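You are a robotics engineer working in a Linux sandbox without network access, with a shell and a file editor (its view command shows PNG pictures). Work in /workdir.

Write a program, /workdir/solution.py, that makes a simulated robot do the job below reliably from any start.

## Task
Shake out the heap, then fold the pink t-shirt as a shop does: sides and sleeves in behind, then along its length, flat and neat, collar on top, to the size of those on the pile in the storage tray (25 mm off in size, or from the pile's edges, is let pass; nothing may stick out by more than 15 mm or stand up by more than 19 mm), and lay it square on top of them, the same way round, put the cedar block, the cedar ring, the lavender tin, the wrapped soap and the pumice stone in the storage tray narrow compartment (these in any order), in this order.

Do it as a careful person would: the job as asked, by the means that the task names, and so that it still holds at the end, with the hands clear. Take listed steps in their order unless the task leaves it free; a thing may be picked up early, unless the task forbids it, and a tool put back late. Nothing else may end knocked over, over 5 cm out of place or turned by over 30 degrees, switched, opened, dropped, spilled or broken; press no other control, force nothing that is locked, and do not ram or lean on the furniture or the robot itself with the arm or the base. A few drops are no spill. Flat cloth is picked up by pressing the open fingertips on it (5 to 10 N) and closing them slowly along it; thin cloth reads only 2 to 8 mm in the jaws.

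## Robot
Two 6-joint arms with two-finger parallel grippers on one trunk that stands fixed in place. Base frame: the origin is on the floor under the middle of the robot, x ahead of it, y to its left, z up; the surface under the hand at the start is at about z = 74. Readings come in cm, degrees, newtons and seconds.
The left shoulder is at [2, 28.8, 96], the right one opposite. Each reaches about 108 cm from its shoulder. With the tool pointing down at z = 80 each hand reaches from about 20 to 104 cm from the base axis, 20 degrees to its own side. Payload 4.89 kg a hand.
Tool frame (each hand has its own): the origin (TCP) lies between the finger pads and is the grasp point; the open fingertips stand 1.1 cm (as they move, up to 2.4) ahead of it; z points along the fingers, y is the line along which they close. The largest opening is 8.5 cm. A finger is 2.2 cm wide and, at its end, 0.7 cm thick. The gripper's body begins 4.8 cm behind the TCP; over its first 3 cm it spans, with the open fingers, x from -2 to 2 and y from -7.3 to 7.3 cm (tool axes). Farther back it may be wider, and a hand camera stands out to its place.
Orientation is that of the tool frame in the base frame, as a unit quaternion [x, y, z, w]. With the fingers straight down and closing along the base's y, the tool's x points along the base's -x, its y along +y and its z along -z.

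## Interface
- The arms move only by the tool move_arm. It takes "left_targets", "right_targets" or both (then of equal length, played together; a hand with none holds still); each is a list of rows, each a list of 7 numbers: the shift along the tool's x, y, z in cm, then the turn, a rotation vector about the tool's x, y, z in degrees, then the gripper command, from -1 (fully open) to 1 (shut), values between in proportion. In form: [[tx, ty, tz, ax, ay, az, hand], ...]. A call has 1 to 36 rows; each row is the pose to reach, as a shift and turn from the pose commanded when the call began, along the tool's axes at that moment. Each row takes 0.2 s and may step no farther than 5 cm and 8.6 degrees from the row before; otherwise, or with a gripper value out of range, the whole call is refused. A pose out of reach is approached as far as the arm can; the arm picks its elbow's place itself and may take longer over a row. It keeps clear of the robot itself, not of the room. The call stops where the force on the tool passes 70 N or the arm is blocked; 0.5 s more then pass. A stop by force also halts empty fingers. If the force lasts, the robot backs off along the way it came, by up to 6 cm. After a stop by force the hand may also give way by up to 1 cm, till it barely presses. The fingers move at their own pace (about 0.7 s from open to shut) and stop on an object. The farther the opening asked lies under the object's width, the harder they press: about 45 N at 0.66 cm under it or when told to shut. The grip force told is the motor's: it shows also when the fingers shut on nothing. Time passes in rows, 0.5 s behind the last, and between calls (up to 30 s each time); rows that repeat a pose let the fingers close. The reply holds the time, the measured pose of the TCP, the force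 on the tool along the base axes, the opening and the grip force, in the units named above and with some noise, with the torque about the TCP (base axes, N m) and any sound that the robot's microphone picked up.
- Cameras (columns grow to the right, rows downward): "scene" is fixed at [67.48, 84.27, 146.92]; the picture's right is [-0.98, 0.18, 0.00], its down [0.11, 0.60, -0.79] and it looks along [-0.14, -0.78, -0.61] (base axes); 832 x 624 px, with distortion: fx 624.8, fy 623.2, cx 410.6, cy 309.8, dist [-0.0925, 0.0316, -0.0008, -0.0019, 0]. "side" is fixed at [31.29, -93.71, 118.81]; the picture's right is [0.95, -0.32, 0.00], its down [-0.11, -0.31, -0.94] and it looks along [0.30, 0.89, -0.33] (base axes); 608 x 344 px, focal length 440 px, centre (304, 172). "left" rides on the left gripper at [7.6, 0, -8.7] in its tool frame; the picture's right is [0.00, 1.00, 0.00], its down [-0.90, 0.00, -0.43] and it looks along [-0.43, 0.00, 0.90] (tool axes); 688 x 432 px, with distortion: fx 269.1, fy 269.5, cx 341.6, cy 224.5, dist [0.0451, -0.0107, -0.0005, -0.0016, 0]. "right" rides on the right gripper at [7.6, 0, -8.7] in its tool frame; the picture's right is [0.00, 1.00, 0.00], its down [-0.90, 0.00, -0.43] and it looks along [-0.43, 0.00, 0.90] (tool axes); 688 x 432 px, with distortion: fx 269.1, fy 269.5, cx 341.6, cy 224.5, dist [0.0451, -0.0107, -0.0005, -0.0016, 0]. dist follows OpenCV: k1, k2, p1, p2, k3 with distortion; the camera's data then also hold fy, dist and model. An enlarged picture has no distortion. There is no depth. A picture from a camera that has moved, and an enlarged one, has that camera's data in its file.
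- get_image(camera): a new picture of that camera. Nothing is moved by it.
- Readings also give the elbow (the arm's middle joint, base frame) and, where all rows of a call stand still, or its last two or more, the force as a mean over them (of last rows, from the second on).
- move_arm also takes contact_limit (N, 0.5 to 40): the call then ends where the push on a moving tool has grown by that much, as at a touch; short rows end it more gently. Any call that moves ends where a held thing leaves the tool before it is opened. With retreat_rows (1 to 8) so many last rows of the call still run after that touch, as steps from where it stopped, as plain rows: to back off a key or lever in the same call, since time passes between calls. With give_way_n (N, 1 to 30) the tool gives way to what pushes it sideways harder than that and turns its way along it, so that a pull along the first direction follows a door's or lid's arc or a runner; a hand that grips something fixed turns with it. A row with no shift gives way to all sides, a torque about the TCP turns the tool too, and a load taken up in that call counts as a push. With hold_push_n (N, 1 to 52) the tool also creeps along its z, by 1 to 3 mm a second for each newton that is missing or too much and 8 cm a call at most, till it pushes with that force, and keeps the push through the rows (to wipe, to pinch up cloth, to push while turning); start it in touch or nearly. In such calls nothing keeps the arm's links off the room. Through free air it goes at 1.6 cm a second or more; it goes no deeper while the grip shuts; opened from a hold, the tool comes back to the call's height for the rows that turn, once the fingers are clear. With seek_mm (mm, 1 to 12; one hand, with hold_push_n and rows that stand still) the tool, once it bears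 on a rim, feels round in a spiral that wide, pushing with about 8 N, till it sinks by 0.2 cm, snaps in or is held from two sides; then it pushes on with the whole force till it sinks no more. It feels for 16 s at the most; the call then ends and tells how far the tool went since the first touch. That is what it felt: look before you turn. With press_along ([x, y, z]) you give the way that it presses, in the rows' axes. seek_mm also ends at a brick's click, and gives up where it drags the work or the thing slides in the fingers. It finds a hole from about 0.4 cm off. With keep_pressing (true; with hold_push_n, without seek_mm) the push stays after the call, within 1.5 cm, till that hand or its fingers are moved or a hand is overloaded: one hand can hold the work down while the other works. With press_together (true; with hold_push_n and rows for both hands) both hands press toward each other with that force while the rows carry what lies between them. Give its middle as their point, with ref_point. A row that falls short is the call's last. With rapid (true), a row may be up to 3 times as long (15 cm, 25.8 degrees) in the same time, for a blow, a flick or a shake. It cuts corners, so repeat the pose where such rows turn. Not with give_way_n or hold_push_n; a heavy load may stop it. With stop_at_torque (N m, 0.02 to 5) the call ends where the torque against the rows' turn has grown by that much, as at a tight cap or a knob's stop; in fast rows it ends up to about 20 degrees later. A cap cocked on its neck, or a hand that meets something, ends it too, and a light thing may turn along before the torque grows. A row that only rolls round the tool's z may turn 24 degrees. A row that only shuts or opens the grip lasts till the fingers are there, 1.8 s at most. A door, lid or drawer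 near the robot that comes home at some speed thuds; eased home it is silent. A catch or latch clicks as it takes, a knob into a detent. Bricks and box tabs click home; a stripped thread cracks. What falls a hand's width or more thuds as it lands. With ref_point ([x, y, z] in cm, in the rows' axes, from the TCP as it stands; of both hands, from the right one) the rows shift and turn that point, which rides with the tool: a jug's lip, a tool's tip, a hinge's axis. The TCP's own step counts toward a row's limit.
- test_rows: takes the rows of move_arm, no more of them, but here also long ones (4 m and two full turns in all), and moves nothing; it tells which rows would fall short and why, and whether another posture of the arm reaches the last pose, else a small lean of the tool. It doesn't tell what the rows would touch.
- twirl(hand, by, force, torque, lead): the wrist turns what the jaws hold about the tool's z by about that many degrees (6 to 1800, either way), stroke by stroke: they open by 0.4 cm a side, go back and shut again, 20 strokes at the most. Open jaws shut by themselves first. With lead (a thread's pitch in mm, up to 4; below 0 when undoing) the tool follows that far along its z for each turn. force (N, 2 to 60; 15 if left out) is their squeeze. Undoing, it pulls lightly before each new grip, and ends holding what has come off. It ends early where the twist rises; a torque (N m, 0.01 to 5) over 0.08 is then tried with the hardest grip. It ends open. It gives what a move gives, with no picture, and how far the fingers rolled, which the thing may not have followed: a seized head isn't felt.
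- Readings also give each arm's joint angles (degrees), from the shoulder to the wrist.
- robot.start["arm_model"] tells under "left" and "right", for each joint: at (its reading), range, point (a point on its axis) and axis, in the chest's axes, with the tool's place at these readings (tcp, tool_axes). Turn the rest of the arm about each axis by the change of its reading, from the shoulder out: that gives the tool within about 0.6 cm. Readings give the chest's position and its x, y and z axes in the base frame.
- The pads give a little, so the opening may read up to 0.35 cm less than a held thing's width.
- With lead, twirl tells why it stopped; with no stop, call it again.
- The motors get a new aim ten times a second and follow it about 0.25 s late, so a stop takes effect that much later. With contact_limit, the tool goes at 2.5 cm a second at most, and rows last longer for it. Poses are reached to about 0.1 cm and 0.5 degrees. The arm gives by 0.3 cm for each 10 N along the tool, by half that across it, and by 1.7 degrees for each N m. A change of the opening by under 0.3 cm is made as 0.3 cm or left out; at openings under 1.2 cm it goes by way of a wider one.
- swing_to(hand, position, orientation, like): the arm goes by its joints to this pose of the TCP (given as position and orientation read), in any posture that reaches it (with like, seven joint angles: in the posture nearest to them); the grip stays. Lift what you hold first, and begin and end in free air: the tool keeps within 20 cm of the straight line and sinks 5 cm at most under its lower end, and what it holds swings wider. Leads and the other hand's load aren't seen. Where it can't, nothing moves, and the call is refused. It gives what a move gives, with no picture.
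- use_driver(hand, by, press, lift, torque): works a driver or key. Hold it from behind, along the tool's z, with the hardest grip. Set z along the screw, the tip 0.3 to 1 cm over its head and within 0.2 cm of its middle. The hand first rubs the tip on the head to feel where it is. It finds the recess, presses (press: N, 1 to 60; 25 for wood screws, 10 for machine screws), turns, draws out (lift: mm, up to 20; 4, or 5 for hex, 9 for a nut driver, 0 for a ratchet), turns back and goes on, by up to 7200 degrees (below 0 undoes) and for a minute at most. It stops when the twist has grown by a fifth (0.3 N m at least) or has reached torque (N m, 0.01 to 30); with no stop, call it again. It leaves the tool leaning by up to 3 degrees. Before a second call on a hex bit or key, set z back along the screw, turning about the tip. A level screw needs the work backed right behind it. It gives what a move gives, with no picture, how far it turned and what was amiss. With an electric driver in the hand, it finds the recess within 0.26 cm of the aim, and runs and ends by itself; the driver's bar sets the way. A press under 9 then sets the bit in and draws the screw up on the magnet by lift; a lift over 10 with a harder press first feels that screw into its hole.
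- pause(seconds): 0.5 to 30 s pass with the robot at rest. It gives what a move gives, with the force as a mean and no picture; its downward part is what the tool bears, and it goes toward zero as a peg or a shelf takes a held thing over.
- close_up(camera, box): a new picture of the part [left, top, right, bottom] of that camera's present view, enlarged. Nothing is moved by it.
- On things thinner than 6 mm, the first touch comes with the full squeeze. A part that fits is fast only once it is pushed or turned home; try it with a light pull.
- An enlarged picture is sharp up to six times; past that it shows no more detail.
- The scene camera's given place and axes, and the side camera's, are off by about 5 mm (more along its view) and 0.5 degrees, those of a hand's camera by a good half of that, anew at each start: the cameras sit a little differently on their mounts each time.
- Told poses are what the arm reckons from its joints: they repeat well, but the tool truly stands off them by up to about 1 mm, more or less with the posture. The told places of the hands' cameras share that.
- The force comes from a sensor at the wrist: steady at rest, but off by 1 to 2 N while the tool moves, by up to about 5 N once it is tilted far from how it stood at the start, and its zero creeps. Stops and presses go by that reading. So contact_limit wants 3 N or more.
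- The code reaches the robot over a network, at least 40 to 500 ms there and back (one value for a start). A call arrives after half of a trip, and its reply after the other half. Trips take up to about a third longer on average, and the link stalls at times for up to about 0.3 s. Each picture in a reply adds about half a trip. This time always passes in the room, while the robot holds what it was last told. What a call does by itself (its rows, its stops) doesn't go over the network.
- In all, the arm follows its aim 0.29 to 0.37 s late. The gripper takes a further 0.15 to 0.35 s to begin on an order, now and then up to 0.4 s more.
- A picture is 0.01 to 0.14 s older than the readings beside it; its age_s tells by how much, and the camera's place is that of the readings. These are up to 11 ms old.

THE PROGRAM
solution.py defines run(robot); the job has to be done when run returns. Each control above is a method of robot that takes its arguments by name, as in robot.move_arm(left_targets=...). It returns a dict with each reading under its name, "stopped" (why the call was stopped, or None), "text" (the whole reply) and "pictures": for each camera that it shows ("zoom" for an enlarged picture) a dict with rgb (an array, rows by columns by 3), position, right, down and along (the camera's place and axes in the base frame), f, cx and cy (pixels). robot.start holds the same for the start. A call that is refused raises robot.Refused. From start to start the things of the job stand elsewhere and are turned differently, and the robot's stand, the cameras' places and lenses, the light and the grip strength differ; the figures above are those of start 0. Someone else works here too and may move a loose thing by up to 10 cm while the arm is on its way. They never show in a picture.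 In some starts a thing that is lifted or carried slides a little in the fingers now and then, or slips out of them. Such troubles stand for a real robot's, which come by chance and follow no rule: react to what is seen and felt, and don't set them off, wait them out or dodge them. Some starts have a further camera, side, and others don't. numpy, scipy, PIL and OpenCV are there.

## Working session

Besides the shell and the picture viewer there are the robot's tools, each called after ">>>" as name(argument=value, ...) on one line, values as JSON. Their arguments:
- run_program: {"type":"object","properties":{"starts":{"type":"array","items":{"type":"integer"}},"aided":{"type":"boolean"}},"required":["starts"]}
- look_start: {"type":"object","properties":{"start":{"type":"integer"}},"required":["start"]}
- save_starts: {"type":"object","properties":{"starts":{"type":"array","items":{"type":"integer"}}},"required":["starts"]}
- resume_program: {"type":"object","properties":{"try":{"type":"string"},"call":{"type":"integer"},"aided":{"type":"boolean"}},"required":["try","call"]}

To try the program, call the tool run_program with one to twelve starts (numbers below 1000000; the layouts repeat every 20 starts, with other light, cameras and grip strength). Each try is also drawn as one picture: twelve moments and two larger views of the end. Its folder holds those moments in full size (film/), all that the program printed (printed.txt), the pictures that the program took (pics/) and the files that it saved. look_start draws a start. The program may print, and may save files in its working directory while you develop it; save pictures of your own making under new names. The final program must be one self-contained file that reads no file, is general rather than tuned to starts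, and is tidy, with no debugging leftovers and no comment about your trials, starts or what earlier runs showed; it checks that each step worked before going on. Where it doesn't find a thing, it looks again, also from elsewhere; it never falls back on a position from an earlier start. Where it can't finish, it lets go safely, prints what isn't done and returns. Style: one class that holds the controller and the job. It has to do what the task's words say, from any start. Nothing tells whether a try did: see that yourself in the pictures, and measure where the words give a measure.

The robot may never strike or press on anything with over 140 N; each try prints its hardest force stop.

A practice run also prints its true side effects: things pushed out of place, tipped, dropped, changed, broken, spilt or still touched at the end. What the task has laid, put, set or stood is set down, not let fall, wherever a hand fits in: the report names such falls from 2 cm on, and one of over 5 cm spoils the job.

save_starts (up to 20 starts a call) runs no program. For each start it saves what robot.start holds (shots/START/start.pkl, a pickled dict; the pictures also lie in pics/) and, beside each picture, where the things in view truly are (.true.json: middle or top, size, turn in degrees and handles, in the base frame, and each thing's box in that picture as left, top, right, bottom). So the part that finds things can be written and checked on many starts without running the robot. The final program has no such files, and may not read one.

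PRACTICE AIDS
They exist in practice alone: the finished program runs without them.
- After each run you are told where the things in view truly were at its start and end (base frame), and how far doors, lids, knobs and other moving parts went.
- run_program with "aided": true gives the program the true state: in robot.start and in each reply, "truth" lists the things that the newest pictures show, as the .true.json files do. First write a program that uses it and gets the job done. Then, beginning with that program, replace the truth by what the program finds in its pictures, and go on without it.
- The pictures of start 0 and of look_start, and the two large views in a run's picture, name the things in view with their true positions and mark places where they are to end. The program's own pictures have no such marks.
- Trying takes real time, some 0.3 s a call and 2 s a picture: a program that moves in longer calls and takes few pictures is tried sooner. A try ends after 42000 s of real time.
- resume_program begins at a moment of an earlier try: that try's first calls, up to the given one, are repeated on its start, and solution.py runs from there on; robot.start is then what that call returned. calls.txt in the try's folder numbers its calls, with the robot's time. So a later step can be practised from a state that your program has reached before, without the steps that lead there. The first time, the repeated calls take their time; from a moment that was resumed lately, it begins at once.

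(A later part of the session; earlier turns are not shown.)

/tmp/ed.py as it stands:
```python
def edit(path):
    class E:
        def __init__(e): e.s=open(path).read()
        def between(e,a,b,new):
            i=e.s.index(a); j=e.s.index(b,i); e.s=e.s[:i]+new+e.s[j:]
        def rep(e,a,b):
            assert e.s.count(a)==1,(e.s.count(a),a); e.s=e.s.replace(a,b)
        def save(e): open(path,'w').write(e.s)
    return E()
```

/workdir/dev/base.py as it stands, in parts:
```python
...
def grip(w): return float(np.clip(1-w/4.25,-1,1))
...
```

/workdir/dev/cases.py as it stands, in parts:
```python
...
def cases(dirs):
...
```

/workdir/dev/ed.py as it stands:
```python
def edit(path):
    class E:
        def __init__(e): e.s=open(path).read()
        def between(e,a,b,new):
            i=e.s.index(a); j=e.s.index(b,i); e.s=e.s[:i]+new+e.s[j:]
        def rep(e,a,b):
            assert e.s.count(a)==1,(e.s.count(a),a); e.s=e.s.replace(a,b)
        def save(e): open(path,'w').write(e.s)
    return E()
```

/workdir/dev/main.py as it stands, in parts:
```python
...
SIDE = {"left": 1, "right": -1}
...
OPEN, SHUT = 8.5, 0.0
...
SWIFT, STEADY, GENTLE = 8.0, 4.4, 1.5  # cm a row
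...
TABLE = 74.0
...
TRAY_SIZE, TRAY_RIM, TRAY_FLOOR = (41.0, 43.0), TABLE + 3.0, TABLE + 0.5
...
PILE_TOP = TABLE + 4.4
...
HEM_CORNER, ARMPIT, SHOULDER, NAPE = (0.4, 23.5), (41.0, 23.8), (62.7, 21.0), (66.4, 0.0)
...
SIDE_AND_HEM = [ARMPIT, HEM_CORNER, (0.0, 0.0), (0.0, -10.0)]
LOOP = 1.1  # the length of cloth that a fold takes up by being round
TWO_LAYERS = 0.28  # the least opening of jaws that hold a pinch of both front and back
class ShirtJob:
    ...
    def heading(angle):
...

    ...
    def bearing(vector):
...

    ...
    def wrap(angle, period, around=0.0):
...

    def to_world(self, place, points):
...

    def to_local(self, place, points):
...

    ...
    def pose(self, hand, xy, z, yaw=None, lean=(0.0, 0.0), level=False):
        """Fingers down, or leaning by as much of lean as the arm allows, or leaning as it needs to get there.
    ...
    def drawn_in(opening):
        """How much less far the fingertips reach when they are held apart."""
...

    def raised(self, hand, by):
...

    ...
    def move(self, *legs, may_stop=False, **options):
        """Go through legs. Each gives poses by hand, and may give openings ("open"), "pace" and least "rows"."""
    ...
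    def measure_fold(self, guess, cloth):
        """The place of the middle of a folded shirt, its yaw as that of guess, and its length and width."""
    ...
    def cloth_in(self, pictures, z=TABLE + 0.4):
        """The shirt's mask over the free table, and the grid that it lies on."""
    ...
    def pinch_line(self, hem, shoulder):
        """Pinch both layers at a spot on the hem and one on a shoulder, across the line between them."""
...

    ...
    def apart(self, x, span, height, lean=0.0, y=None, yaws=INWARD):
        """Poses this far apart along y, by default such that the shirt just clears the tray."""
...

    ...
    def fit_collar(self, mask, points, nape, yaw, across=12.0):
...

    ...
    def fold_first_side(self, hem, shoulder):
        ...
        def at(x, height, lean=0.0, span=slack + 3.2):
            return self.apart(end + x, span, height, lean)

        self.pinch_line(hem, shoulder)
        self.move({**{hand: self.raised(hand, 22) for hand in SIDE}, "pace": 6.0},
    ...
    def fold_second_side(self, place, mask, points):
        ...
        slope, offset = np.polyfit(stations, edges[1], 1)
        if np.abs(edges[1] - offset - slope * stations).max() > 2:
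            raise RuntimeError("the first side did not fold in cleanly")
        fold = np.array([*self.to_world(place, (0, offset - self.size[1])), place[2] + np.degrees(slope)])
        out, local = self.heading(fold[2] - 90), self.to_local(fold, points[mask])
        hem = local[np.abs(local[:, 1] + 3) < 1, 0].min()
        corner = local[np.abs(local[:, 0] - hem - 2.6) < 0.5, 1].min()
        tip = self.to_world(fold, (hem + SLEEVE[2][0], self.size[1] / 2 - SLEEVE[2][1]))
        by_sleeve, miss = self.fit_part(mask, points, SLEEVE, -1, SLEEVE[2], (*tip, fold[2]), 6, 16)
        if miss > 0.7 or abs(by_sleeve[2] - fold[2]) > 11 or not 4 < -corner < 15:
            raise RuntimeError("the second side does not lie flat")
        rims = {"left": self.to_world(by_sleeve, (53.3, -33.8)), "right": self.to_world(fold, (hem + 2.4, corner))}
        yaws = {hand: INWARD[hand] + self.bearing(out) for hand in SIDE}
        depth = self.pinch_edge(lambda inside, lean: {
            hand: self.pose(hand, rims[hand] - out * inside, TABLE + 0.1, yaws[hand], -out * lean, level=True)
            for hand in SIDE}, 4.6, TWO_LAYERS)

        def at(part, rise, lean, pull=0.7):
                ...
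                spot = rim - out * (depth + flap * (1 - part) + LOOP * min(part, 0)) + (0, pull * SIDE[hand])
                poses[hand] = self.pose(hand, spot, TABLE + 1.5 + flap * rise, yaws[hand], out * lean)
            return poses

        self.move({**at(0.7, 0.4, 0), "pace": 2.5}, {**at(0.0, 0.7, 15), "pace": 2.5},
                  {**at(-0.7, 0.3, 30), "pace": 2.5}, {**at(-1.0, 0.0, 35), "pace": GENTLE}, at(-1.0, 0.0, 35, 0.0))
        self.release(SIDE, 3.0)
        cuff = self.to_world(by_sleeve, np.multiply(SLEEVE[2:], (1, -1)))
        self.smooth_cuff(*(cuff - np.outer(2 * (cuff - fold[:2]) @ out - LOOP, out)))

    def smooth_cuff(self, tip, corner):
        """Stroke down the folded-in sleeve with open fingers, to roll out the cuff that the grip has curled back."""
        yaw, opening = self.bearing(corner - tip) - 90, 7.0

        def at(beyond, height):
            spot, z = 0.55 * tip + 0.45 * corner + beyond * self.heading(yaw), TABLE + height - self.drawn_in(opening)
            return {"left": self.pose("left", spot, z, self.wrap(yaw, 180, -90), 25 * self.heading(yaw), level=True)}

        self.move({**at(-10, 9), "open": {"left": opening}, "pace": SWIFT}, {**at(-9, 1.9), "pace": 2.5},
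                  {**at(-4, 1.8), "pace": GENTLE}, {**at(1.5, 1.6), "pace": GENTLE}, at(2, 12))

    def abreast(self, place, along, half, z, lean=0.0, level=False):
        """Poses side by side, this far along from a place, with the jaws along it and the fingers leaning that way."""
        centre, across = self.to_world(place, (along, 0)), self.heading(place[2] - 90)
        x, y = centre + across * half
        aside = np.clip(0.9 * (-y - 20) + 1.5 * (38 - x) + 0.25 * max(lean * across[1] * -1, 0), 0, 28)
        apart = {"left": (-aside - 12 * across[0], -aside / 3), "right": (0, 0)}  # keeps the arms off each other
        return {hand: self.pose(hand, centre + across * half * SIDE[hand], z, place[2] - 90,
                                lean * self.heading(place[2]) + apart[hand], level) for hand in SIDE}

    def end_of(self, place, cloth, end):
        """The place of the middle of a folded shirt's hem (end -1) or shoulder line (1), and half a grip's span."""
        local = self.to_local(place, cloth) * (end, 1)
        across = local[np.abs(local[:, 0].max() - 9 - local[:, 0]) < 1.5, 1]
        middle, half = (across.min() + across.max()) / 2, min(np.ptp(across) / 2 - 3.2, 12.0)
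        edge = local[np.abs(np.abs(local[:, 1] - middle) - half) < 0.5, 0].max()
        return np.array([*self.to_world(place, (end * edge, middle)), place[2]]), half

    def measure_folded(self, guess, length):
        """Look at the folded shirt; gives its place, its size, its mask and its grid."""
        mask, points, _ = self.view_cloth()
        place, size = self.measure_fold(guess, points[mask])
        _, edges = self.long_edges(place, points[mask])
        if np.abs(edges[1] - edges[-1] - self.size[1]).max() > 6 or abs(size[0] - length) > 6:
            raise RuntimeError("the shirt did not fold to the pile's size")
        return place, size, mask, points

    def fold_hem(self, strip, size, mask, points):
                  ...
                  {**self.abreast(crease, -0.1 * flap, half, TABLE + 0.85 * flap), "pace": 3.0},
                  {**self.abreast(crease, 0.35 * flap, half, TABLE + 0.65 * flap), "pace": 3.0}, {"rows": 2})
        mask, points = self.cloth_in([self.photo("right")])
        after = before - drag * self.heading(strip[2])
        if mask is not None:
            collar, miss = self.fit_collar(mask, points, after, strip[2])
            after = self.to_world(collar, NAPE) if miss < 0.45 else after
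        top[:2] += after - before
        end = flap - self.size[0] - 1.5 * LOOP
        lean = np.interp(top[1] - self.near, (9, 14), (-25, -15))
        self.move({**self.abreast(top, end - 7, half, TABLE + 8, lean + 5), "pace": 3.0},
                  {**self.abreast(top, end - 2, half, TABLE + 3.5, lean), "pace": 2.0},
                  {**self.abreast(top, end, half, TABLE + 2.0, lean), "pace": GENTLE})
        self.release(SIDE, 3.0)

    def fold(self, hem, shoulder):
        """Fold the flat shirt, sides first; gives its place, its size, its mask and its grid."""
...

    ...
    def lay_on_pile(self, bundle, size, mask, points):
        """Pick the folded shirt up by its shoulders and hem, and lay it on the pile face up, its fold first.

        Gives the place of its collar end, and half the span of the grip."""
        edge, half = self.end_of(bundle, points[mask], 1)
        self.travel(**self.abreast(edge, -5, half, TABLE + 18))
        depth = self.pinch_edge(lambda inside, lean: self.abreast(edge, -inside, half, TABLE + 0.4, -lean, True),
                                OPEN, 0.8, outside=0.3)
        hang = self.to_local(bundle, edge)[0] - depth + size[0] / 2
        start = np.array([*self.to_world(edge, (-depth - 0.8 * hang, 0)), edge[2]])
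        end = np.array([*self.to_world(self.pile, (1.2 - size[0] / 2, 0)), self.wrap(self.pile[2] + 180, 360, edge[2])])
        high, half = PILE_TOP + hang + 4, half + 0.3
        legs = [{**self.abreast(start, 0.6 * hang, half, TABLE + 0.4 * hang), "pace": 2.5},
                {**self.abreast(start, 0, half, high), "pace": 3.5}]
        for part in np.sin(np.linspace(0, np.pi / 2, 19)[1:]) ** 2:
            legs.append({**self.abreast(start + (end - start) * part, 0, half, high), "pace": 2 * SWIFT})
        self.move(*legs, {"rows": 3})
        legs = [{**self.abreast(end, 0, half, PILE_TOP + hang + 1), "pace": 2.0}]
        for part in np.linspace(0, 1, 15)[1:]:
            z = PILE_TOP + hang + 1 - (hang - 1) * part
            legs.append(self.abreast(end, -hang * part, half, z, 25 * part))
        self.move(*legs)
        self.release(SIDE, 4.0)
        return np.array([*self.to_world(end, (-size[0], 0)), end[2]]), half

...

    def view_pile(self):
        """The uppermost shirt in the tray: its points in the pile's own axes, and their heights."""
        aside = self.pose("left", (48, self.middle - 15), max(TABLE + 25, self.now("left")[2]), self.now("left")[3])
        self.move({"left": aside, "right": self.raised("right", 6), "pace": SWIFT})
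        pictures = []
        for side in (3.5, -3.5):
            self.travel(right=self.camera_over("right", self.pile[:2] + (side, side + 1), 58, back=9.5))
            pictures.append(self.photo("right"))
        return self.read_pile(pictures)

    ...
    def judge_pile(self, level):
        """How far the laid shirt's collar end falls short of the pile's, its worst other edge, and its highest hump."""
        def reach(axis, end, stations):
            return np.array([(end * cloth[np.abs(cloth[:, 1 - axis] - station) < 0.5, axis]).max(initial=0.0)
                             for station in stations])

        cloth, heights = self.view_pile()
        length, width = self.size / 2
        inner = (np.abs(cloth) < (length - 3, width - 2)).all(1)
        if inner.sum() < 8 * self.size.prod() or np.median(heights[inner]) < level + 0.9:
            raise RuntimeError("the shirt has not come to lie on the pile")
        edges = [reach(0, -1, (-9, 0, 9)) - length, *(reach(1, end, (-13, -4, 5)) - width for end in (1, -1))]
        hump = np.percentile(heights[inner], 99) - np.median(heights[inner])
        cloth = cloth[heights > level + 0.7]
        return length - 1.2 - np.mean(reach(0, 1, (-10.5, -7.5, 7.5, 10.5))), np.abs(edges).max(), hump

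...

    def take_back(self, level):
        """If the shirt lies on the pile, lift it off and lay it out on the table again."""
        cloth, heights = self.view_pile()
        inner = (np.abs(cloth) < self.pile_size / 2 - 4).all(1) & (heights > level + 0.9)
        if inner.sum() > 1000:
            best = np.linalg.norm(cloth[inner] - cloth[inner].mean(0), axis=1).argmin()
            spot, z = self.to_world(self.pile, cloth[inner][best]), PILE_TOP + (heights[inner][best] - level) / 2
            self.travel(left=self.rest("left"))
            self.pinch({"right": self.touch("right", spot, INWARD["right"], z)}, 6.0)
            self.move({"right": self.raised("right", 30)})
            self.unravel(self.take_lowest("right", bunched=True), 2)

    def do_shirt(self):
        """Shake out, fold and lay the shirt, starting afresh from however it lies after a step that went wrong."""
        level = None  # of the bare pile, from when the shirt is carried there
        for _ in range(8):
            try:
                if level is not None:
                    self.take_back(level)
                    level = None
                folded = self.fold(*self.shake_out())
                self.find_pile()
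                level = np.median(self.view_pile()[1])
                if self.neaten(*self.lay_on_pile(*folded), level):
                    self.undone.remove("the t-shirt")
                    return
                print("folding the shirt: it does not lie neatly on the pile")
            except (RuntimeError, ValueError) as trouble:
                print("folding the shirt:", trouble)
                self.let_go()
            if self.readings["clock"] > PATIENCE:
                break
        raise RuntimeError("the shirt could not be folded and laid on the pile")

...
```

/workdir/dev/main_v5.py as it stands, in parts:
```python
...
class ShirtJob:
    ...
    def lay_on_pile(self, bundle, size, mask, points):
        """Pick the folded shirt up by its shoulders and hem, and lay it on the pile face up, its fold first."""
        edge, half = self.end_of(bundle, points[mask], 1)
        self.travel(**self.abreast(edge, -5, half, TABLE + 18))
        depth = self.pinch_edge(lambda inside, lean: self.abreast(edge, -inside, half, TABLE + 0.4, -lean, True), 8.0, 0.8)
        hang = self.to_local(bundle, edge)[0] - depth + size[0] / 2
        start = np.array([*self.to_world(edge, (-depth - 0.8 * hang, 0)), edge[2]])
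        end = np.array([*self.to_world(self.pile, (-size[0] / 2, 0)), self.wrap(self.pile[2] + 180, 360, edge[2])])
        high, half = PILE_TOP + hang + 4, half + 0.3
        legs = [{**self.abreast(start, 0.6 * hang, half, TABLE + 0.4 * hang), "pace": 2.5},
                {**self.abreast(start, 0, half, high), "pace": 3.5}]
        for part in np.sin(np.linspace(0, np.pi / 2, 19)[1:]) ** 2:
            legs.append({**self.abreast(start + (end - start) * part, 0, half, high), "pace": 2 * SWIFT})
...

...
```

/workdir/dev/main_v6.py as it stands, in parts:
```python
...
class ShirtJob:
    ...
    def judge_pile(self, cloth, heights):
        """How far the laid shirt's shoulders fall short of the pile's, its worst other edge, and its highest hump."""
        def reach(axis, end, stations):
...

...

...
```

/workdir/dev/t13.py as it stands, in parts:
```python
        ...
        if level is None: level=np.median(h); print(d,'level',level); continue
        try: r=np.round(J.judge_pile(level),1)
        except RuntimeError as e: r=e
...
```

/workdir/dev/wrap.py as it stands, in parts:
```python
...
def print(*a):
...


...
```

View /workdir/dev/o.png

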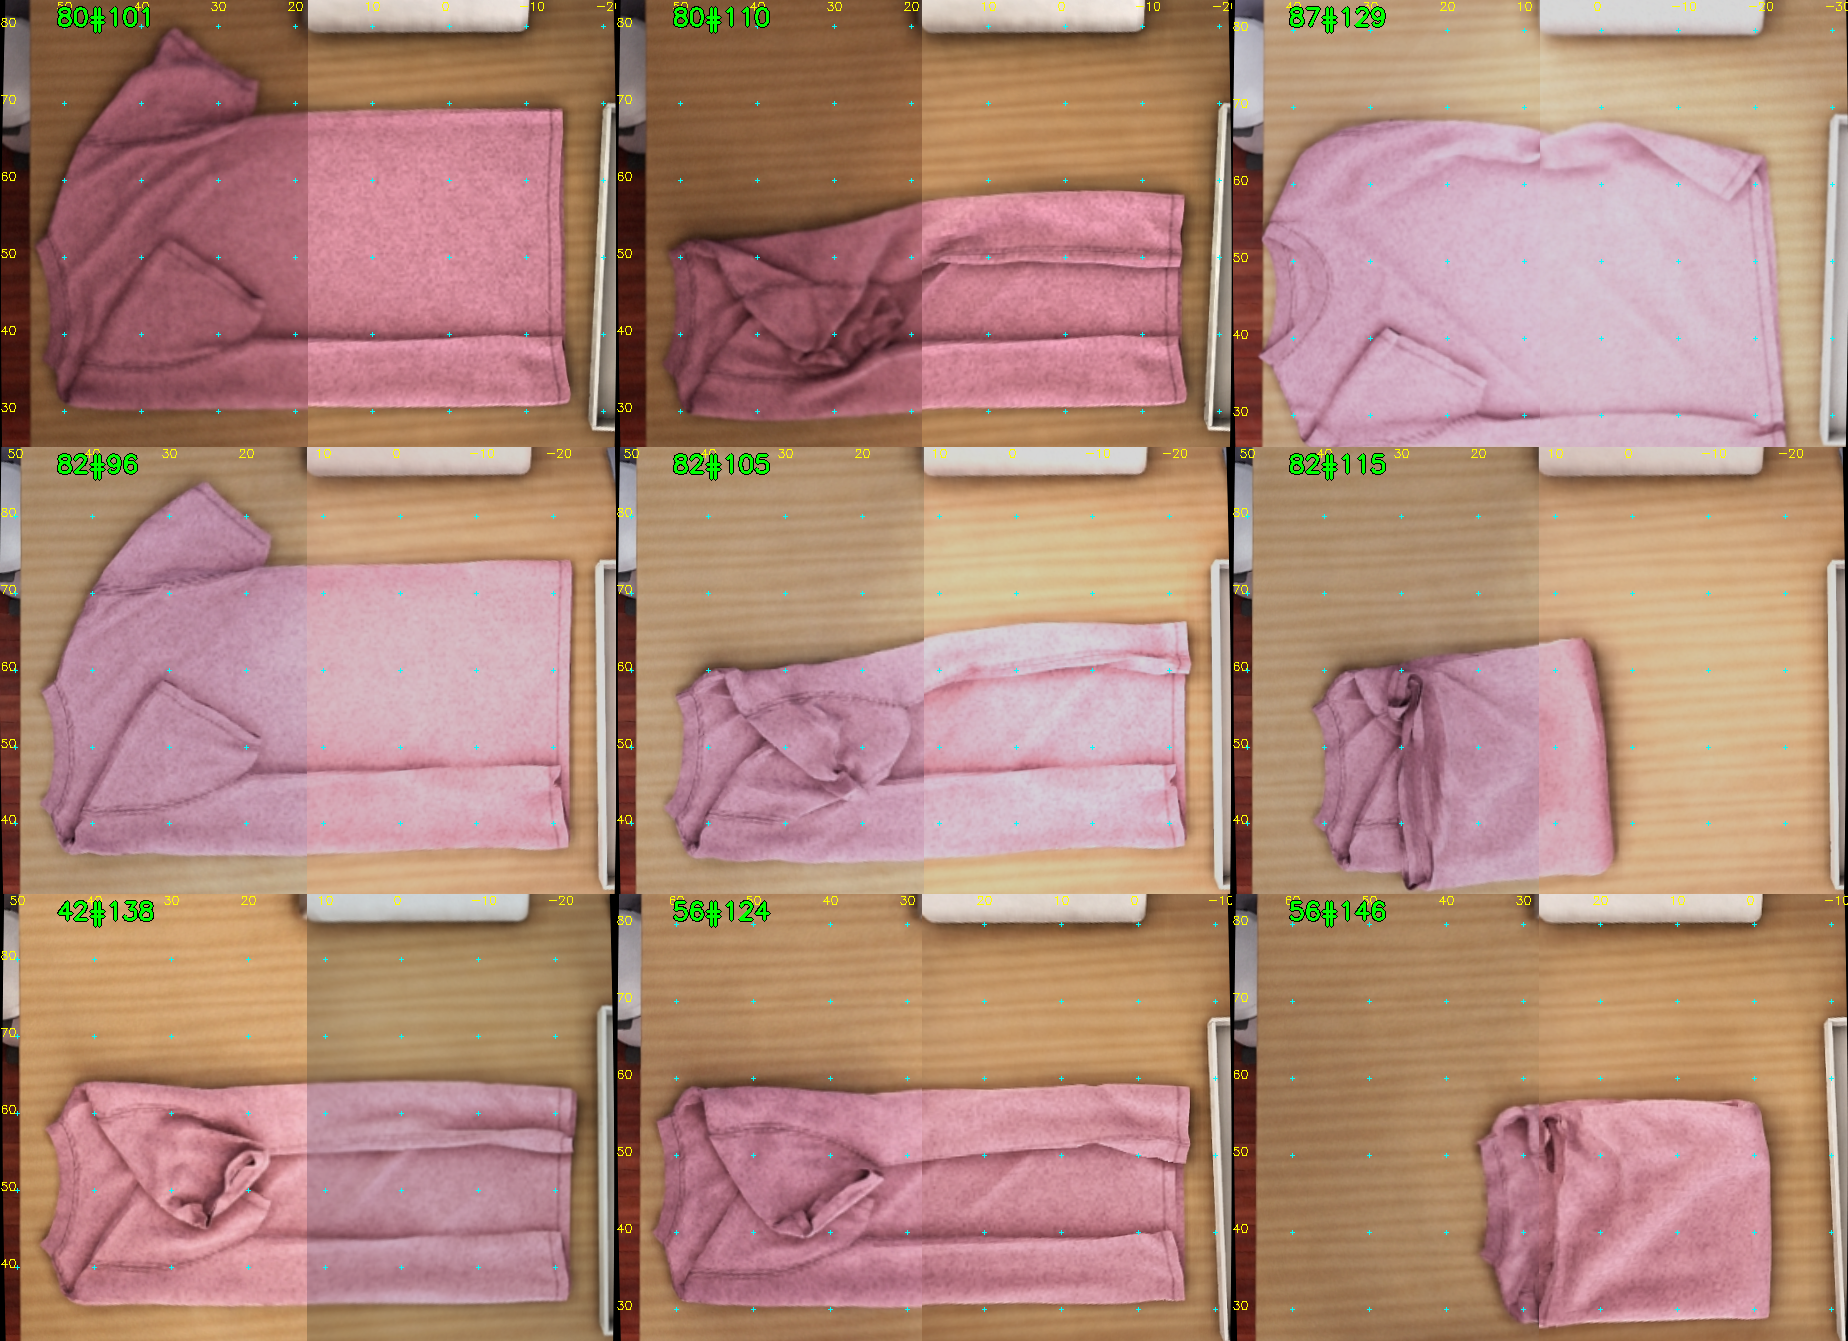

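```bash
cd /workdir; python3 - <<'E'
import sys; sys.path.insert(0,'dev')
from ed import edit
e=edit('dev/main.py')
# first fold a little further from the tray
e.rep("""            return self.apart(end + x, span, height, lean)

        self.pinch_line(hem, shoulder)""","""            return self.apart(end + x, span, height, lean, y=max(self.middle - 1, self.tray_edge + 36.6))

        self.pinch_line(hem, shoulder)""")
# second side
e.rep("SLEEVE[2], (*tip, fold[2]), 6, 16)\n        if miss > 0.7 or abs(by_sleeve[2] - fold[2]) > 11 or","SLEEVE[2], (*tip, fold[2]), 6, 20)\n        if miss > 0.7 or abs(by_sleeve[2] - fold[2]) > 19 or")
e.between("    def smooth_cuff(","    def abreast(",'''    def uncurl_cuff(self, tip, corner):
        """Pin the folded-in sleeve with one finger, and with the other sweep out the cuff that the grip has curled."""
        yaw, tilt = self.bearing(corner - tip), 9.0
        way = self.heading(yaw - 90)

        def at(opening, height):
            spot = 0.6 * tip + 0.4 * corner + (opening / 2 - 6.5) * way
            z = TABLE + height + opening / 2 * np.radians(tilt) - self.drawn_in(opening)
            return {"left": self.pose("left", spot, z, self.wrap(yaw, 180, -90), tilt * way, level=True),
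                    "open": {"left": opening}}

        self.move({**at(1.4, 9), "pace": SWIFT}, at(1.4, 3), {**at(1.4, 0.9), "pace": 1.0})
        self.move({"rows": 3}, *(at(opening, 0.9) for opening in np.linspace(2.1, 8.2, 10)), {}, hold_push_n=5)
        self.move({"left": self.raised("left", 5), "pace": 2.5}, {"left": self.raised("left", 14)})

''')
e.rep("self.smooth_cuff(*(cuff","self.uncurl_cuff(*(cuff")
e.between("        edge = local[np.abs(np.abs(local[:, 1] - middle) - half) < 0.5, 0].max()","    def measure_folded",'''        left, right = (end * local[np.abs(local[:, 1] - middle - side) < 0.5, 0].max() for side in (half, -half))
        skew = np.clip(np.degrees((right - left) / (2 * half)), -6, 6)
        return np.array([*self.to_world(place, ((left + right) / 2, middle)), place[2] + skew]), half

''')
e.save()
E
cat > dev/t20.py <<'E'
from cases import *
from main import *
for d in ['runs/015_start42','runs/015_start56','runs/016_start75','runs/016_start79','runs/017_start80','runs/017_start82','runs/017_start96']:
    for name,J,pics,T in cases([d]):
        m,G=J.cloth_in(pics.values()); a=m.sum()/16
        if not (1700<a<2000 or 950<a<1150): continue
        c=G[m]; guess=np.array([J.near+21,J.middle,90.])
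        if np.ptp(c[:,0])>36: continue
        place,size=J.measure_fold(guess,c)
        s=f'{name} {place.round(1)} {size.round(1)}'
        for end in ((-1,1) if a>1500 else (1,)):
            p,h=J.end_of(place,c,end); s+=f' | {p.round(1)} h{h:.1f}'
            if end<0: s+=' gap %.1f'%(J.to_local(J.tray, J.to_world(p, [(0, h), (0, -h)]))[:, 1].min() - TRAY_SIZE[1] / 2)
            else:
                col,miss=J.fit_collar(m,G,J.to_world(p,(0.5,0)),place[2]); s+=f' collar {J.to_local(p,J.to_world(col,NAPE)).round(1)} {col[2]:.1f} {miss:.2f}'
        print(s)
E
PYTHONPATH=$PYTHONPATH:dev python3 dev/t20.py
```

```text
15s42#138 [49.5 12.  90.3] [69.6 28.8] | [ 49.7 -22.4  88.1] h11.2 gap 2.9 | [49.6 44.4 88.1] h11.4 collar [ 0.4 -0.8] 87.3 0.15
15s42#157 [48.3 20.3 90.9] [37.2 30.2] | [48.  36.5 92.5] h11.7 collar [ 0.5 -0.6] 91.4 0.16
15s56#124 [44.7 28.1 90.6] [69.9 28.2] | [45.1 -6.3 88.1] h11.1 gap 3.0 | [44.7 60.9 91.9] h11.1 collar [ 0.6 -2. ] 88.1 0.17
15s56#146 [42.7 16.7 91.3] [37.6 28.9] | [42.1 33.3 93.8] h11.5 collar [ 1.  -1.8] 92.2 0.27
16s75#127 [48.8 28.2 91.9] [69.6 27.5] | [49.8 -6.3 92.6] h10.9 gap 3.4 | [47.5 61.3 93.5] h10.3 collar [-0.1 -0. ] 93.5 0.15
16s75#140 [47.9 21.2 95.5] [38.1 28. ] | [ 45.6  37.7 100.2] h11.5 collar [ 0.6 -1.7] 94.8 0.12
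16s79#139 [44.2 10.7 90.2] [69.3 27.9] | [ 44.1 -23.3  88. ] h10.9 gap 2.2 | [43.9 43.3 90. ] h10.2 collar [ 0.3 -0.6] 88.9 0.08
16s79#152 [44.2 16.8 90.4] [37.  29.5] | [44.2 33.2 90.7] h10.8 collar [0.6 0.1] 91.3 0.09
17s80#110 [43.  18.  94.8] [69.1 27.5] | [ 45.4 -15.4  90. ] h11.0 gap 3.0 | [39.9 50.7 92.5] h8.7 collar [-0.2 -3. ] 88.2 0.26
17s80#120 [41.5 17.4 95.9] [37.9 29.5] | [ 39.4  32.  101.9] h11.4 collar [ 2.4 -3.8] 93.8 0.21
17s82#105 [49.6 11.3 95. ] [69.6 29. ] | [ 52.1 -22.1  89.4] h11.6 gap 3.3 | [47.  43.8 91.6] h9.6 collar [-0.4 -2. ] 85.1 0.13
17s82#115 [47.3 22.6 94.3] [38.3 30.2] | [46.4 39.7 93.5] h10.3 collar [ 0.1 -1.2] 90.1 0.09
17s96#95 [43.5 29.3 92.4] [68.5 28.1] | [44.7 -4.7 91.3] h11.2 gap 4.3 | [42.  62.  94.6] h9.1 collar [-0.7 -2.1] 88.0 0.16
17s96#105 [42.5 17.7 93.3] [37.7 29.5] | [41.1 34.4 99.3] h11.1 collar [-0. -3.] 90.7 0.13
```

```bash
cd /workdir; python3 - <<'E'
import sys; sys.path.insert(0,'dev')
from ed import edit
e=edit('dev/main.py')
e.rep("        skew = np.clip(np.degrees((right - left) / (2 * half)), -6, 6)\n","        skew = np.clip(np.degrees((right - left) / (2 * half)), -6, 6) if end < 0 else 0.0\n")
e.rep("        end = flap - self.size[0] - 1.5 * LOOP\n","        end = max(flap - self.size[0] - 2.5 * LOOP, -8.2 - depth / 2)  # the next grip has to reach the hem\n")
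e.rep('''lay it on the pile face up, its fold first.

        Gives the place of its collar end, and half the span of the grip."""''','''lay it on the pile face up, its fold first."""''')
e.between("        return np.array([*self.to_world(end, (-size[0], 0)), end[2]]), half","    def view_pile",'''
    def draw_shoulders(self, shorts):
        """Press shut fingertips on the shoulders and draw each toward its place, to take up curl and slack."""
        line = np.array([*self.to_world(self.pile, (self.size[0] / 2 - SHOULDER_DROP, 0)), self.pile[2] + 180])

        def at(part, z):
            behind = {hand: short + 2.2 - part * np.clip(short - 0.4, 0, 3) for hand, short in shorts.items()}
            return {hand: self.abreast(line, behind[hand], 10.0, PILE_TOP + z)[hand] for hand in SIDE}

        self.move({**at(0, 20), "open": dict.fromkeys(SIDE, SHUT), "pace": SWIFT}, at(0, 4),
                  {**at(0, 0.9), "pace": 1.0})
        self.move({"rows": 4}, {**at(1, 0.9), "rows": 7}, {}, hold_push_n=4)
        self.move({**{hand: self.raised(hand, 6) for hand in SIDE}, "pace": 2.0})

''')
e.rep('''"""How far the laid shirt's collar end falls short of the pile's, its worst other edge, and its highest hump."""''','''"""How far the laid shirt's shoulders fall short of the pile's, its worst other edge, and its highest hump."""''')
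e.between("        return length - 1.2 - np.mean(reach(0, 1, (-10.5","    def take_back",'''        shorts = {hand: length - SHOULDER_DROP - reach(0, 1, side * np.array([9.5, 11.0])).max()
                  for hand, side in SIDE.items()}
        return shorts, np.abs(edges).max(), hump

    def neaten(self, level):
        """Draw the shoulders of the shirt on the pile into place; tells whether the shirt can be left so."""
        shorts, askew, hump = self.judge_pile(level)
        for enough in (1.2, 2.0, 2.5):
            if enough < max(shorts.values()) < 8 and askew < 3.5:
                self.draw_shoulders(shorts)
                shorts, askew, hump = self.judge_pile(level)
        return max(*shorts.values(), askew, hump) < 3.5

''')
e.rep("""                if self.neaten(*self.lay_on_pile(*folded), level):""","""                self.lay_on_pile(*folded)
                if self.neaten(level):""")
e.rep("LOOP = 1.1 ","SHOULDER_DROP = 1.9  # from the collar's tips down to where the shoulders are held\nLOOP = 1.1 ")
e.save()
E
sed -i 's/try: r=np.round(J.judge_pile(level),1)/try: r=J.judge_pile(level); r=np.round([*r[0].values(),*r[1:]],1)/' dev/t13.py; PYTHONPATH=$PYTHONPATH:dev python3 dev/t13.py runs/016_start75 runs/016_start79;  sed -n '/def lay_on_pile/,/def take_back/p' dev/main.py
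```

```text
runs/016_start75 #156 [0.6 2.1 1.4 2. ] median 2.6 max 4.6
runs/016_start75 #167 [0.6 2.1 1.4 1.8] median 2.6 max 5.3
runs/016_start75 #178 [0.1 1.4 1.8 2.8] median 2.3 max 5.6
runs/016_start75 #189 [-1.6  0.9  2.3  3.8] median 2.6 max 6.8
runs/016_start75 #269 [-1.6  0.9  2.3  4. ] median 2.6 max 6.6
runs/016_start79 #168 [3.  5.  0.9 1.8] median 3.2 max 7.0
runs/016_start79 #179 [1.  3.8 1.1 2.2] median 2.7 max 6.2
runs/016_start79 #190 [0.5 2.  1.1 2.2] median 3.0 max 6.5
runs/016_start79 #201 [-3.8 -0.8  1.7  4.2] median 2.7 max 7.7
    def lay_on_pile(self, bundle, size, mask, points):
        """Pick the folded shirt up by its shoulders and hem, and lay it on the pile face up, its fold first."""
        edge, half = self.end_of(bundle, points[mask], 1)
        self.travel(**self.abreast(edge, -5, half, TABLE + 18))
        depth = self.pinch_edge(lambda inside, lean: self.abreast(edge, -inside, half, TABLE + 0.4, -lean, True),
                                OPEN, 0.8, outside=0.3)
        hang = self.to_local(bundle, edge)[0] - depth + size[0] / 2
        start = np.array([*self.to_world(edge, (-depth - 0.8 * hang, 0)), edge[2]])
        end = np.array([*self.to_world(self.pile, (1.2 - size[0] / 2, 0)), self.wrap(self.pile[2] + 180, 360, edge[2])])
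        high, half = PILE_TOP + hang + 4, half + 0.3
        legs = [{**self.abreast(start, 0.6 * hang, half, TABLE + 0.4 * hang), "pace": 2.5},
                {**self.abreast(start, 0, half, high), "pace": 3.5}]
        for part in np.sin(np.linspace(0, np.pi / 2, 19)[1:]) ** 2:
            legs.append({**self.abreast(start + (end - start) * part, 0, half, high), "pace": 2 * SWIFT})
        self.move(*legs, {"rows": 3})
        legs = [{**self.abreast(end, 0, half, PILE_TOP + hang + 1), "pace": 2.0}]
        for part in np.linspace(0, 1, 15)[1:]:
            z = PILE_TOP + hang + 1 - (hang - 1) * part
            legs.append(self.abreast(end, -hang * part, half, z, 25 * part))
        self.move(*legs)
        self.release(SIDE, 4.0)

    def draw_shoulders(self, shorts):
        """Press shut fingertips on the shoulders and draw each toward its place, to take up curl and slack."""
        line = np.array([*self.to_world(self.pile, (self.size[0] / 2 - SHOULDER_DROP, 0)), self.pile[2] + 180])

        def at(part, z):
            behind = {hand: short + 2.2 - part * np.clip(short - 0.4, 0, 3) for hand, short in shorts.items()}
            return {hand: self.abreast(line, behind[hand], 10.0, PILE_TOP + z)[hand] for hand in SIDE}

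        self.move({**at(0, 20), "open": dict.fromkeys(SIDE, SHUT), "pace": SWIFT}, at(0, 4),
                  {**at(0, 0.9), "pace": 1.0})
        self.move({"rows": 4}, {**at(1, 0.9), "rows": 7}, {}, hold_push_n=4)
        self.move({**{hand: self.raised(hand, 6) for hand in SIDE}, "pace": 2.0})

    def view_pile(self):
        """The uppermost shirt in the tray: its points in the pile's own axes, and their heights."""
        aside = self.pose("left", (48, self.middle - 15), max(TABLE + 25, self.now("left")[2]), self.now("left")[3])
        self.move({"left": aside, "right": self.raised("right", 6), "pace": SWIFT})
        pictures = []
        for side in (3.5, -3.5):
            self.travel(right=self.camera_over("right", self.pile[:2] + (side, side + 1), 58, back=9.5))
            pictures.append(self.photo("right"))
        return self.read_pile(pictures)

    def read_pile(self, pictures):
        local = self.grid((-26, 26), (-22, 22))
        points = self.to_world(self.pile, local)
        heights, scores = self.relief(pictures, points, np.arange(TABLE, PILE_TOP + 9, 0.25), 6)
        tops = [self.top_shirt(picture, points, PILE_TOP + 1) for picture in pictures]
        if any(top is None for top in tops):
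            raise RuntimeError("no shirt is seen in the tray")
        heights = TABLE + cv2.medianBlur((4 * (heights - TABLE) * (scores > 0.5)).astype("u1"), 7) / 4
        return local[tops[0] & tops[1]], heights[tops[0] & tops[1]]

    def judge_pile(self, level):
        """How far the laid shirt's shoulders fall short of the pile's, its worst other edge, and its highest hump."""
        def reach(axis, end, stations):
            return np.array([(end * cloth[np.abs(cloth[:, 1 - axis] - station) < 0.5, axis]).max(initial=0.0)
                             for station in stations])

        cloth, heights = self.view_pile()
        length, width = self.size / 2
        inner = (np.abs(cloth) < (length - 3, width - 2)).all(1)
        if inner.sum() < 8 * self.size.prod() or np.median(heights[inner]) < level + 0.9:
            raise RuntimeError("the shirt has not come to lie on the pile")
        edges = [reach(0, -1, (-9, 0, 9)) - length, *(reach(1, end, (-13, -4, 5)) - width for end in (1, -1))]
        hump = np.percentile(heights[inner], 99) - np.median(heights[inner])
        cloth = cloth[heights > level + 0.7]
        shorts = {hand: length - SHOULDER_DROP - reach(0, 1, side * np.array([9.5, 11.0])).max()
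                  for hand, side in SIDE.items()}
        return shorts, np.abs(edges).max(), hump

    def neaten(self, level):
        """Draw the shoulders of the shirt on the pile into place; tells whether the shirt can be left so."""
        shorts, askew, hump = self.judge_pile(level)
        for enough in (1.2, 2.0, 2.5):
            if enough < max(shorts.values()) < 8 and askew < 3.5:
                self.draw_shoulders(shorts)
                shorts, askew, hump = self.judge_pile(level)
        return max(*shorts.values(), askew, hump) < 3.5

    def take_back(self, level):
```

```bash
cd /workdir; wc -l dev/main.py dev/wrap.py dev/x8.py; cat dev/wrap.py; cat dev/x8.py
```

```text
 1395 dev/main.py
  121 dev/wrap.py
  140 dev/x8.py
 1656 total


# ======================================================================= development only
import time, json, traceback, builtins
_log = open("log.txt", "w")
_T0 = time.time()


def print(*a):
    builtins.print(*a, file=_log, flush=True)


def fmt(v):
        if "rgb" in v:
            return "pic"
        return "{" + " ".join(f"{k}:{fmt(x)}" for k, x in v.items() if k not in ("rgb", "tones")) [:300] + "}"
    if isinstance(v, (list, tuple)):
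        return "(" + " ".join(map(fmt, v)) + ")"
    if isinstance(v, np.ndarray):
        return "[" + " ".join(f"{x:.1f}" for x in v.ravel()) + "]" if v.size < 10 and v.dtype.kind in 'fi' else f"<{v.shape}>"
    if isinstance(v, (float, np.floating)):
        return f"{v:.3f}" if abs(v) < 1 else f"{v:.1f}"
    return str(v)


STARTS = np.array([[54.5, 13.38, 108.55], [61.09, 15.64, 110.04], [55.78, 5.69, 103.56], [57.25, 19.49, 106.69], [62.82, 15.59, 102.21], [54.45, 13.5, 106.48], [52.14, 20.66, 108.48], [55.82, 4.96, 106.48], [55.04, 10.57, 108.28], [55.0, 11.04, 104.44], [53.74, 16.17, 108.2], [55.04, 10.64, 108.45], [55.9, 4.27, 102.39], [55.35, 8.63, 102.94], [54.61, 12.3, 102.64], [56.49, 21.81, 109.39], [63.46, 25.85, 111.45], [55.75, 5.6, 106.07], [59.71, 21.68, 111.01], [56.08, 0.16, 107.53]])


class Dev(ShirtJob):
    def __init__(self, robot):
        super().__init__(robot)
        self.layout = int(np.linalg.norm(STARTS - robot.start["left_position"], axis=1).argmin())
        self.mock = robot.start.get("mock")
        self.calls = 0
        self.T = None

    def send(self, tracks, options):
        out = super().send(tracks, options)
        self.calls += 1
        L = self.readings
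        print(f"   {time.time()-_T0:.0f}s c{L['clock']:.1f} #{self.robot.n if self.mock else self.calls} n{len(next(iter(tracks.values())))} {fmt(options) if options else ''} {(out or '')[:70]}",
              *[f"| {h[0]} {fmt(self.now(h))} e{np.linalg.norm(self.now(h)[:3]-tracks[h][-1][:3]):.1f} F{fmt(np.array(L[h+'_wrist_force']))} w{L[h+'_gripper_width']} g{L[h+'_grip_force']:.0f}" for h in tracks],
              [l for l in L.get("text", "").split("\n") if "ound" in l] or "")
        self.note(L)
        return out

    def note(self, L):
        for t in L.get("truth") or []:
            if t["name"] == "pink t-shirt" and t != self.T:
                self.T = t
                print("        T", fmt([np.array(p) for p in t["own_corners"] + [t["neck"]]]), {k: v for k, v in t.items() if k not in ("own_corners", "neck", "name", "box", "corners")})

    def photo(self, hand):
        L = self.robot.get_image(camera=hand)
        self.calls += 1
        self.note(L)
        self.things = {t["name"]: t for t in L.get("truth") or []}
        print(f"   photo #{self.calls} {hand}")
        return dict(self.develop(L["pictures"][hand]), shut=hand in self.holding)

    def zoom(self, hand, place, size, z):
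        picture = self.photo(hand)
        u, v, _ = self.project(picture, self.to_world(place, self.corners(size)), z)
        box = [int(max(u.min(), 0)), int(max(v.min(), 0)), int(min(u.max(), 687)), int(min(v.max(), 431))]
        self.robot.close_up(camera=hand, box=box)
        self.calls += 1

    def snap(self, *cams):
        for c in cams:
            if not self.mock:
                try:
                    self.note(self.robot.get_image(camera=c))
                    self.calls += 1
                    if c in SIDE:
                        print(f"   photo #{self.calls} snap")
                except Exception:
                    pass

    def mock_flat(self, s=-1):
        c = self.robot.c
        c.x = np.c_[max(self.near + 5, 26) + 21 + s * -c.uv[:, 0], self.middle + s * (c.uv[:, 1] - 33), 74.3 + 0 * c.uv[:, 0]]
        c.v[:] = 0

    def check(self, name):
        pass


def traced(name):
    inner = getattr(Dev, name)
    static = isinstance(ShirtJob.__dict__.get(name), staticmethod)

    def outer(self, *a, **k):
        if name != "fit_part":
            print(f"> {name}", fmt(a), fmt(k) if k else "")
        self.check(name)
        out = inner(*a, **k) if static else inner(self, *a, **k)
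        if out is not None:
            print(f"< {name}", fmt(out), fmt(self.tub) if name == "read_tub" else "")
        if name.startswith("match_"):
            print("   area", a[0].sum() / 16)
        return out
    setattr(Dev, name, outer)


for _n in """survey find_tray find_pile find_tub read_tub move_tub view_cloth pinch release let_go grab_heap heap_top take_lowest stretch lay_diagonal lay_flat
 free_shoulders match_spread neckband far_line grab_tip shake_by_shoulders pinch_line pinch_tip fold_first_side fold_second_side smooth_cuff fit_part end_of
 measure_folded fold_hem measure_fold lay_on_pile draw_taut smooth_shoulders view_pile judge_pile neaten take_back locate_things carry_thing free_slot""".split():
    if hasattr(Dev, _n):
        traced(_n)


def run(robot):
    job = Job(robot)
    try:
        job.run()
    except Exception as e:
        print(traceback.format_exc())
        builtins.print("EXC", repr(e)[:150])
    builtins.print(f"clock {job.readings['clock']:.0f} real {time.time()-_T0:.0f}")



class Enough(Exception):
    pass


class Job(Dev):
    filming = False
    flips = 0
    looks = 0
    lifted = None

    def check(self, name):
        if not self.mock and name in ("take_lowest", "lay_flat") and time.time() - _T0 > (8000 if name == "take_lowest" else 10000):
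            raise Enough(name)

    # ---- mock hooks
    def grab_heap(self, *a):
        hand = super().grab_heap(*a)
        if self.mock:
            self.robot.c.pin[hand] = tuple(v[:1] for v in self.robot.c.pin[hand])
        return hand

    def lay_diagonal(self):
        super().lay_diagonal()
        if self.mock:
            self.mock_flat(1)

    def lay_flat(self, *a, **k):
        super().lay_flat(*a, **k)
        if self.mock:
            self.mock_flat(1)

    def face_up(self, *a):
        self.flips += 1
        out = super().face_up(*a)
        return self.flips > 1 if self.mock else out

    def judge_pile(self, *a):
        if self.mock:
            self.view_pile()
            self.looks += 1
            return (3.0 if self.looks < 3 else 1.0, 1.0, 1.0)
        return super().judge_pile(*a)

    def spot_thing(self, name, picture, centre, reach):
        if self.mock:
            t = self.robot.T[name]
            return 0.9 * (np.abs(np.array(t["centre"][:2]) - centre[:2]).max() < reach), np.array([*t["centre"][:2], t["yaw"] if t["size"][0] > t["size"][1] + .5 else t["yaw"] + 90 if t["size"][1] > t["size"][0] + .5 else 0.0]), BOARD_TOP
        out = super().spot_thing(name, picture, centre, reach)
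        t = self.things.get(name)
        if out[0] > 0.35 or reach < 20:
            print("   spot", name, reach, fmt(out), "true", t and (t["centre"], t.get("yaw")))
        return out

    def carry_thing(self, name, *a):
        if self.mock:
            self.lifted = name
        out = super().carry_thing(name, *a)
        if self.mock:
            self.robot.T[name].update(centre=self.now("right")[:3].tolist(), yaw=self.tray[2] + (0 if self.robot.T[name]["size"][0] >= self.robot.T[name]["size"][1] else 90))
            self.lifted = None
        return out

    def send(self, tracks, options):
        out = super().send(tracks, options)
        if self.mock and self.lifted and self.opening["right"] < THINGS[self.lifted][1]:
            self.readings = dict(self.readings, right_grip_force=19, right_gripper_width=self.opening["right"] + 0.45)
        return out

    # ---- filming and trials
    def move(self, *legs, **k):
        out = super().move(*legs, **k)
        if self.holding and self.filming:
            self.snap("scene")
        return out

    def lay_on_pile(self, *a):
        self.filming = True
        return super().lay_on_pile(*a)

    def shake_by_shoulders(self, *a):
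        self.filming = True
        try:
            super().shake_by_shoulders(*a)
        finally:
            self.filming = False

    def measure_folded(self, guess, length):
        mask, points, _ = self.view_cloth()
        place, size = self.measure_fold(guess, points[mask])
        _, edges = self.long_edges(place, points[mask])
        print("   widths", np.round(edges[1] - edges[-1], 1)[::2])
        if (np.abs(edges[1] - edges[-1] - self.size[1]).max() > 6 or abs(size[0] - length) > 6) and not self.mock:
            raise RuntimeError("the shirt did not fold to the pile's size")
        return place, size, mask, points

    def view_pile(self):
        if self.mock:
            self.read_pile = lambda pictures: (np.zeros((5, 2)), np.full(5, 78.0))
        out = super().view_pile()
        if not self.mock:
            self.zoom("right", self.pile, (46, 38), PILE_TOP + 2)
            self.snap("scene", "side")
        return out

    def neaten(self, collar, half, level):
        self.filming = False
        print("   level", level)
        try:
            good = super().neaten(collar, half, level)
            if self.mock or time.time() - _T0 < 13500:
                print("   PAT")
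                at = lambda z, behind: self.abreast(collar, behind, 9.0, PILE_TOP + z)
                self.travel(**at(20, 28))
                for behind in (28, 31.5) if self.layout % 2 else (29,):
                    self.move({**at(7, behind), "open": dict.fromkeys(SIDE, 6.0)})
                    self.move({**at(0.0, behind), "pace": 0.5}, contact_limit=8, may_stop=True)
                    self.move({"rows": 3}, {**at(7, behind), "pace": 2.0})
                self.judge_pile(level)
        except RuntimeError as e:
            print("   neaten:", e)
            good = False
        print("   good", good)
        return good or time.time() - _T0 > 8000

    def take_back(self, level):
        if not self.mock and time.time() - _T0 > 9000:
            raise Enough("take_back")
        super().take_back(level)

    def do_shirt(self):
        print(self.near, self.far, self.left_edge, fmt(self.pile), fmt(self.pile_size), fmt(self.tray))
        try:
            super().do_shirt()
        except Enough as e:
            builtins.print("capped", e)
            self.filming = False
            self.let_go()
        self.filming = False
```

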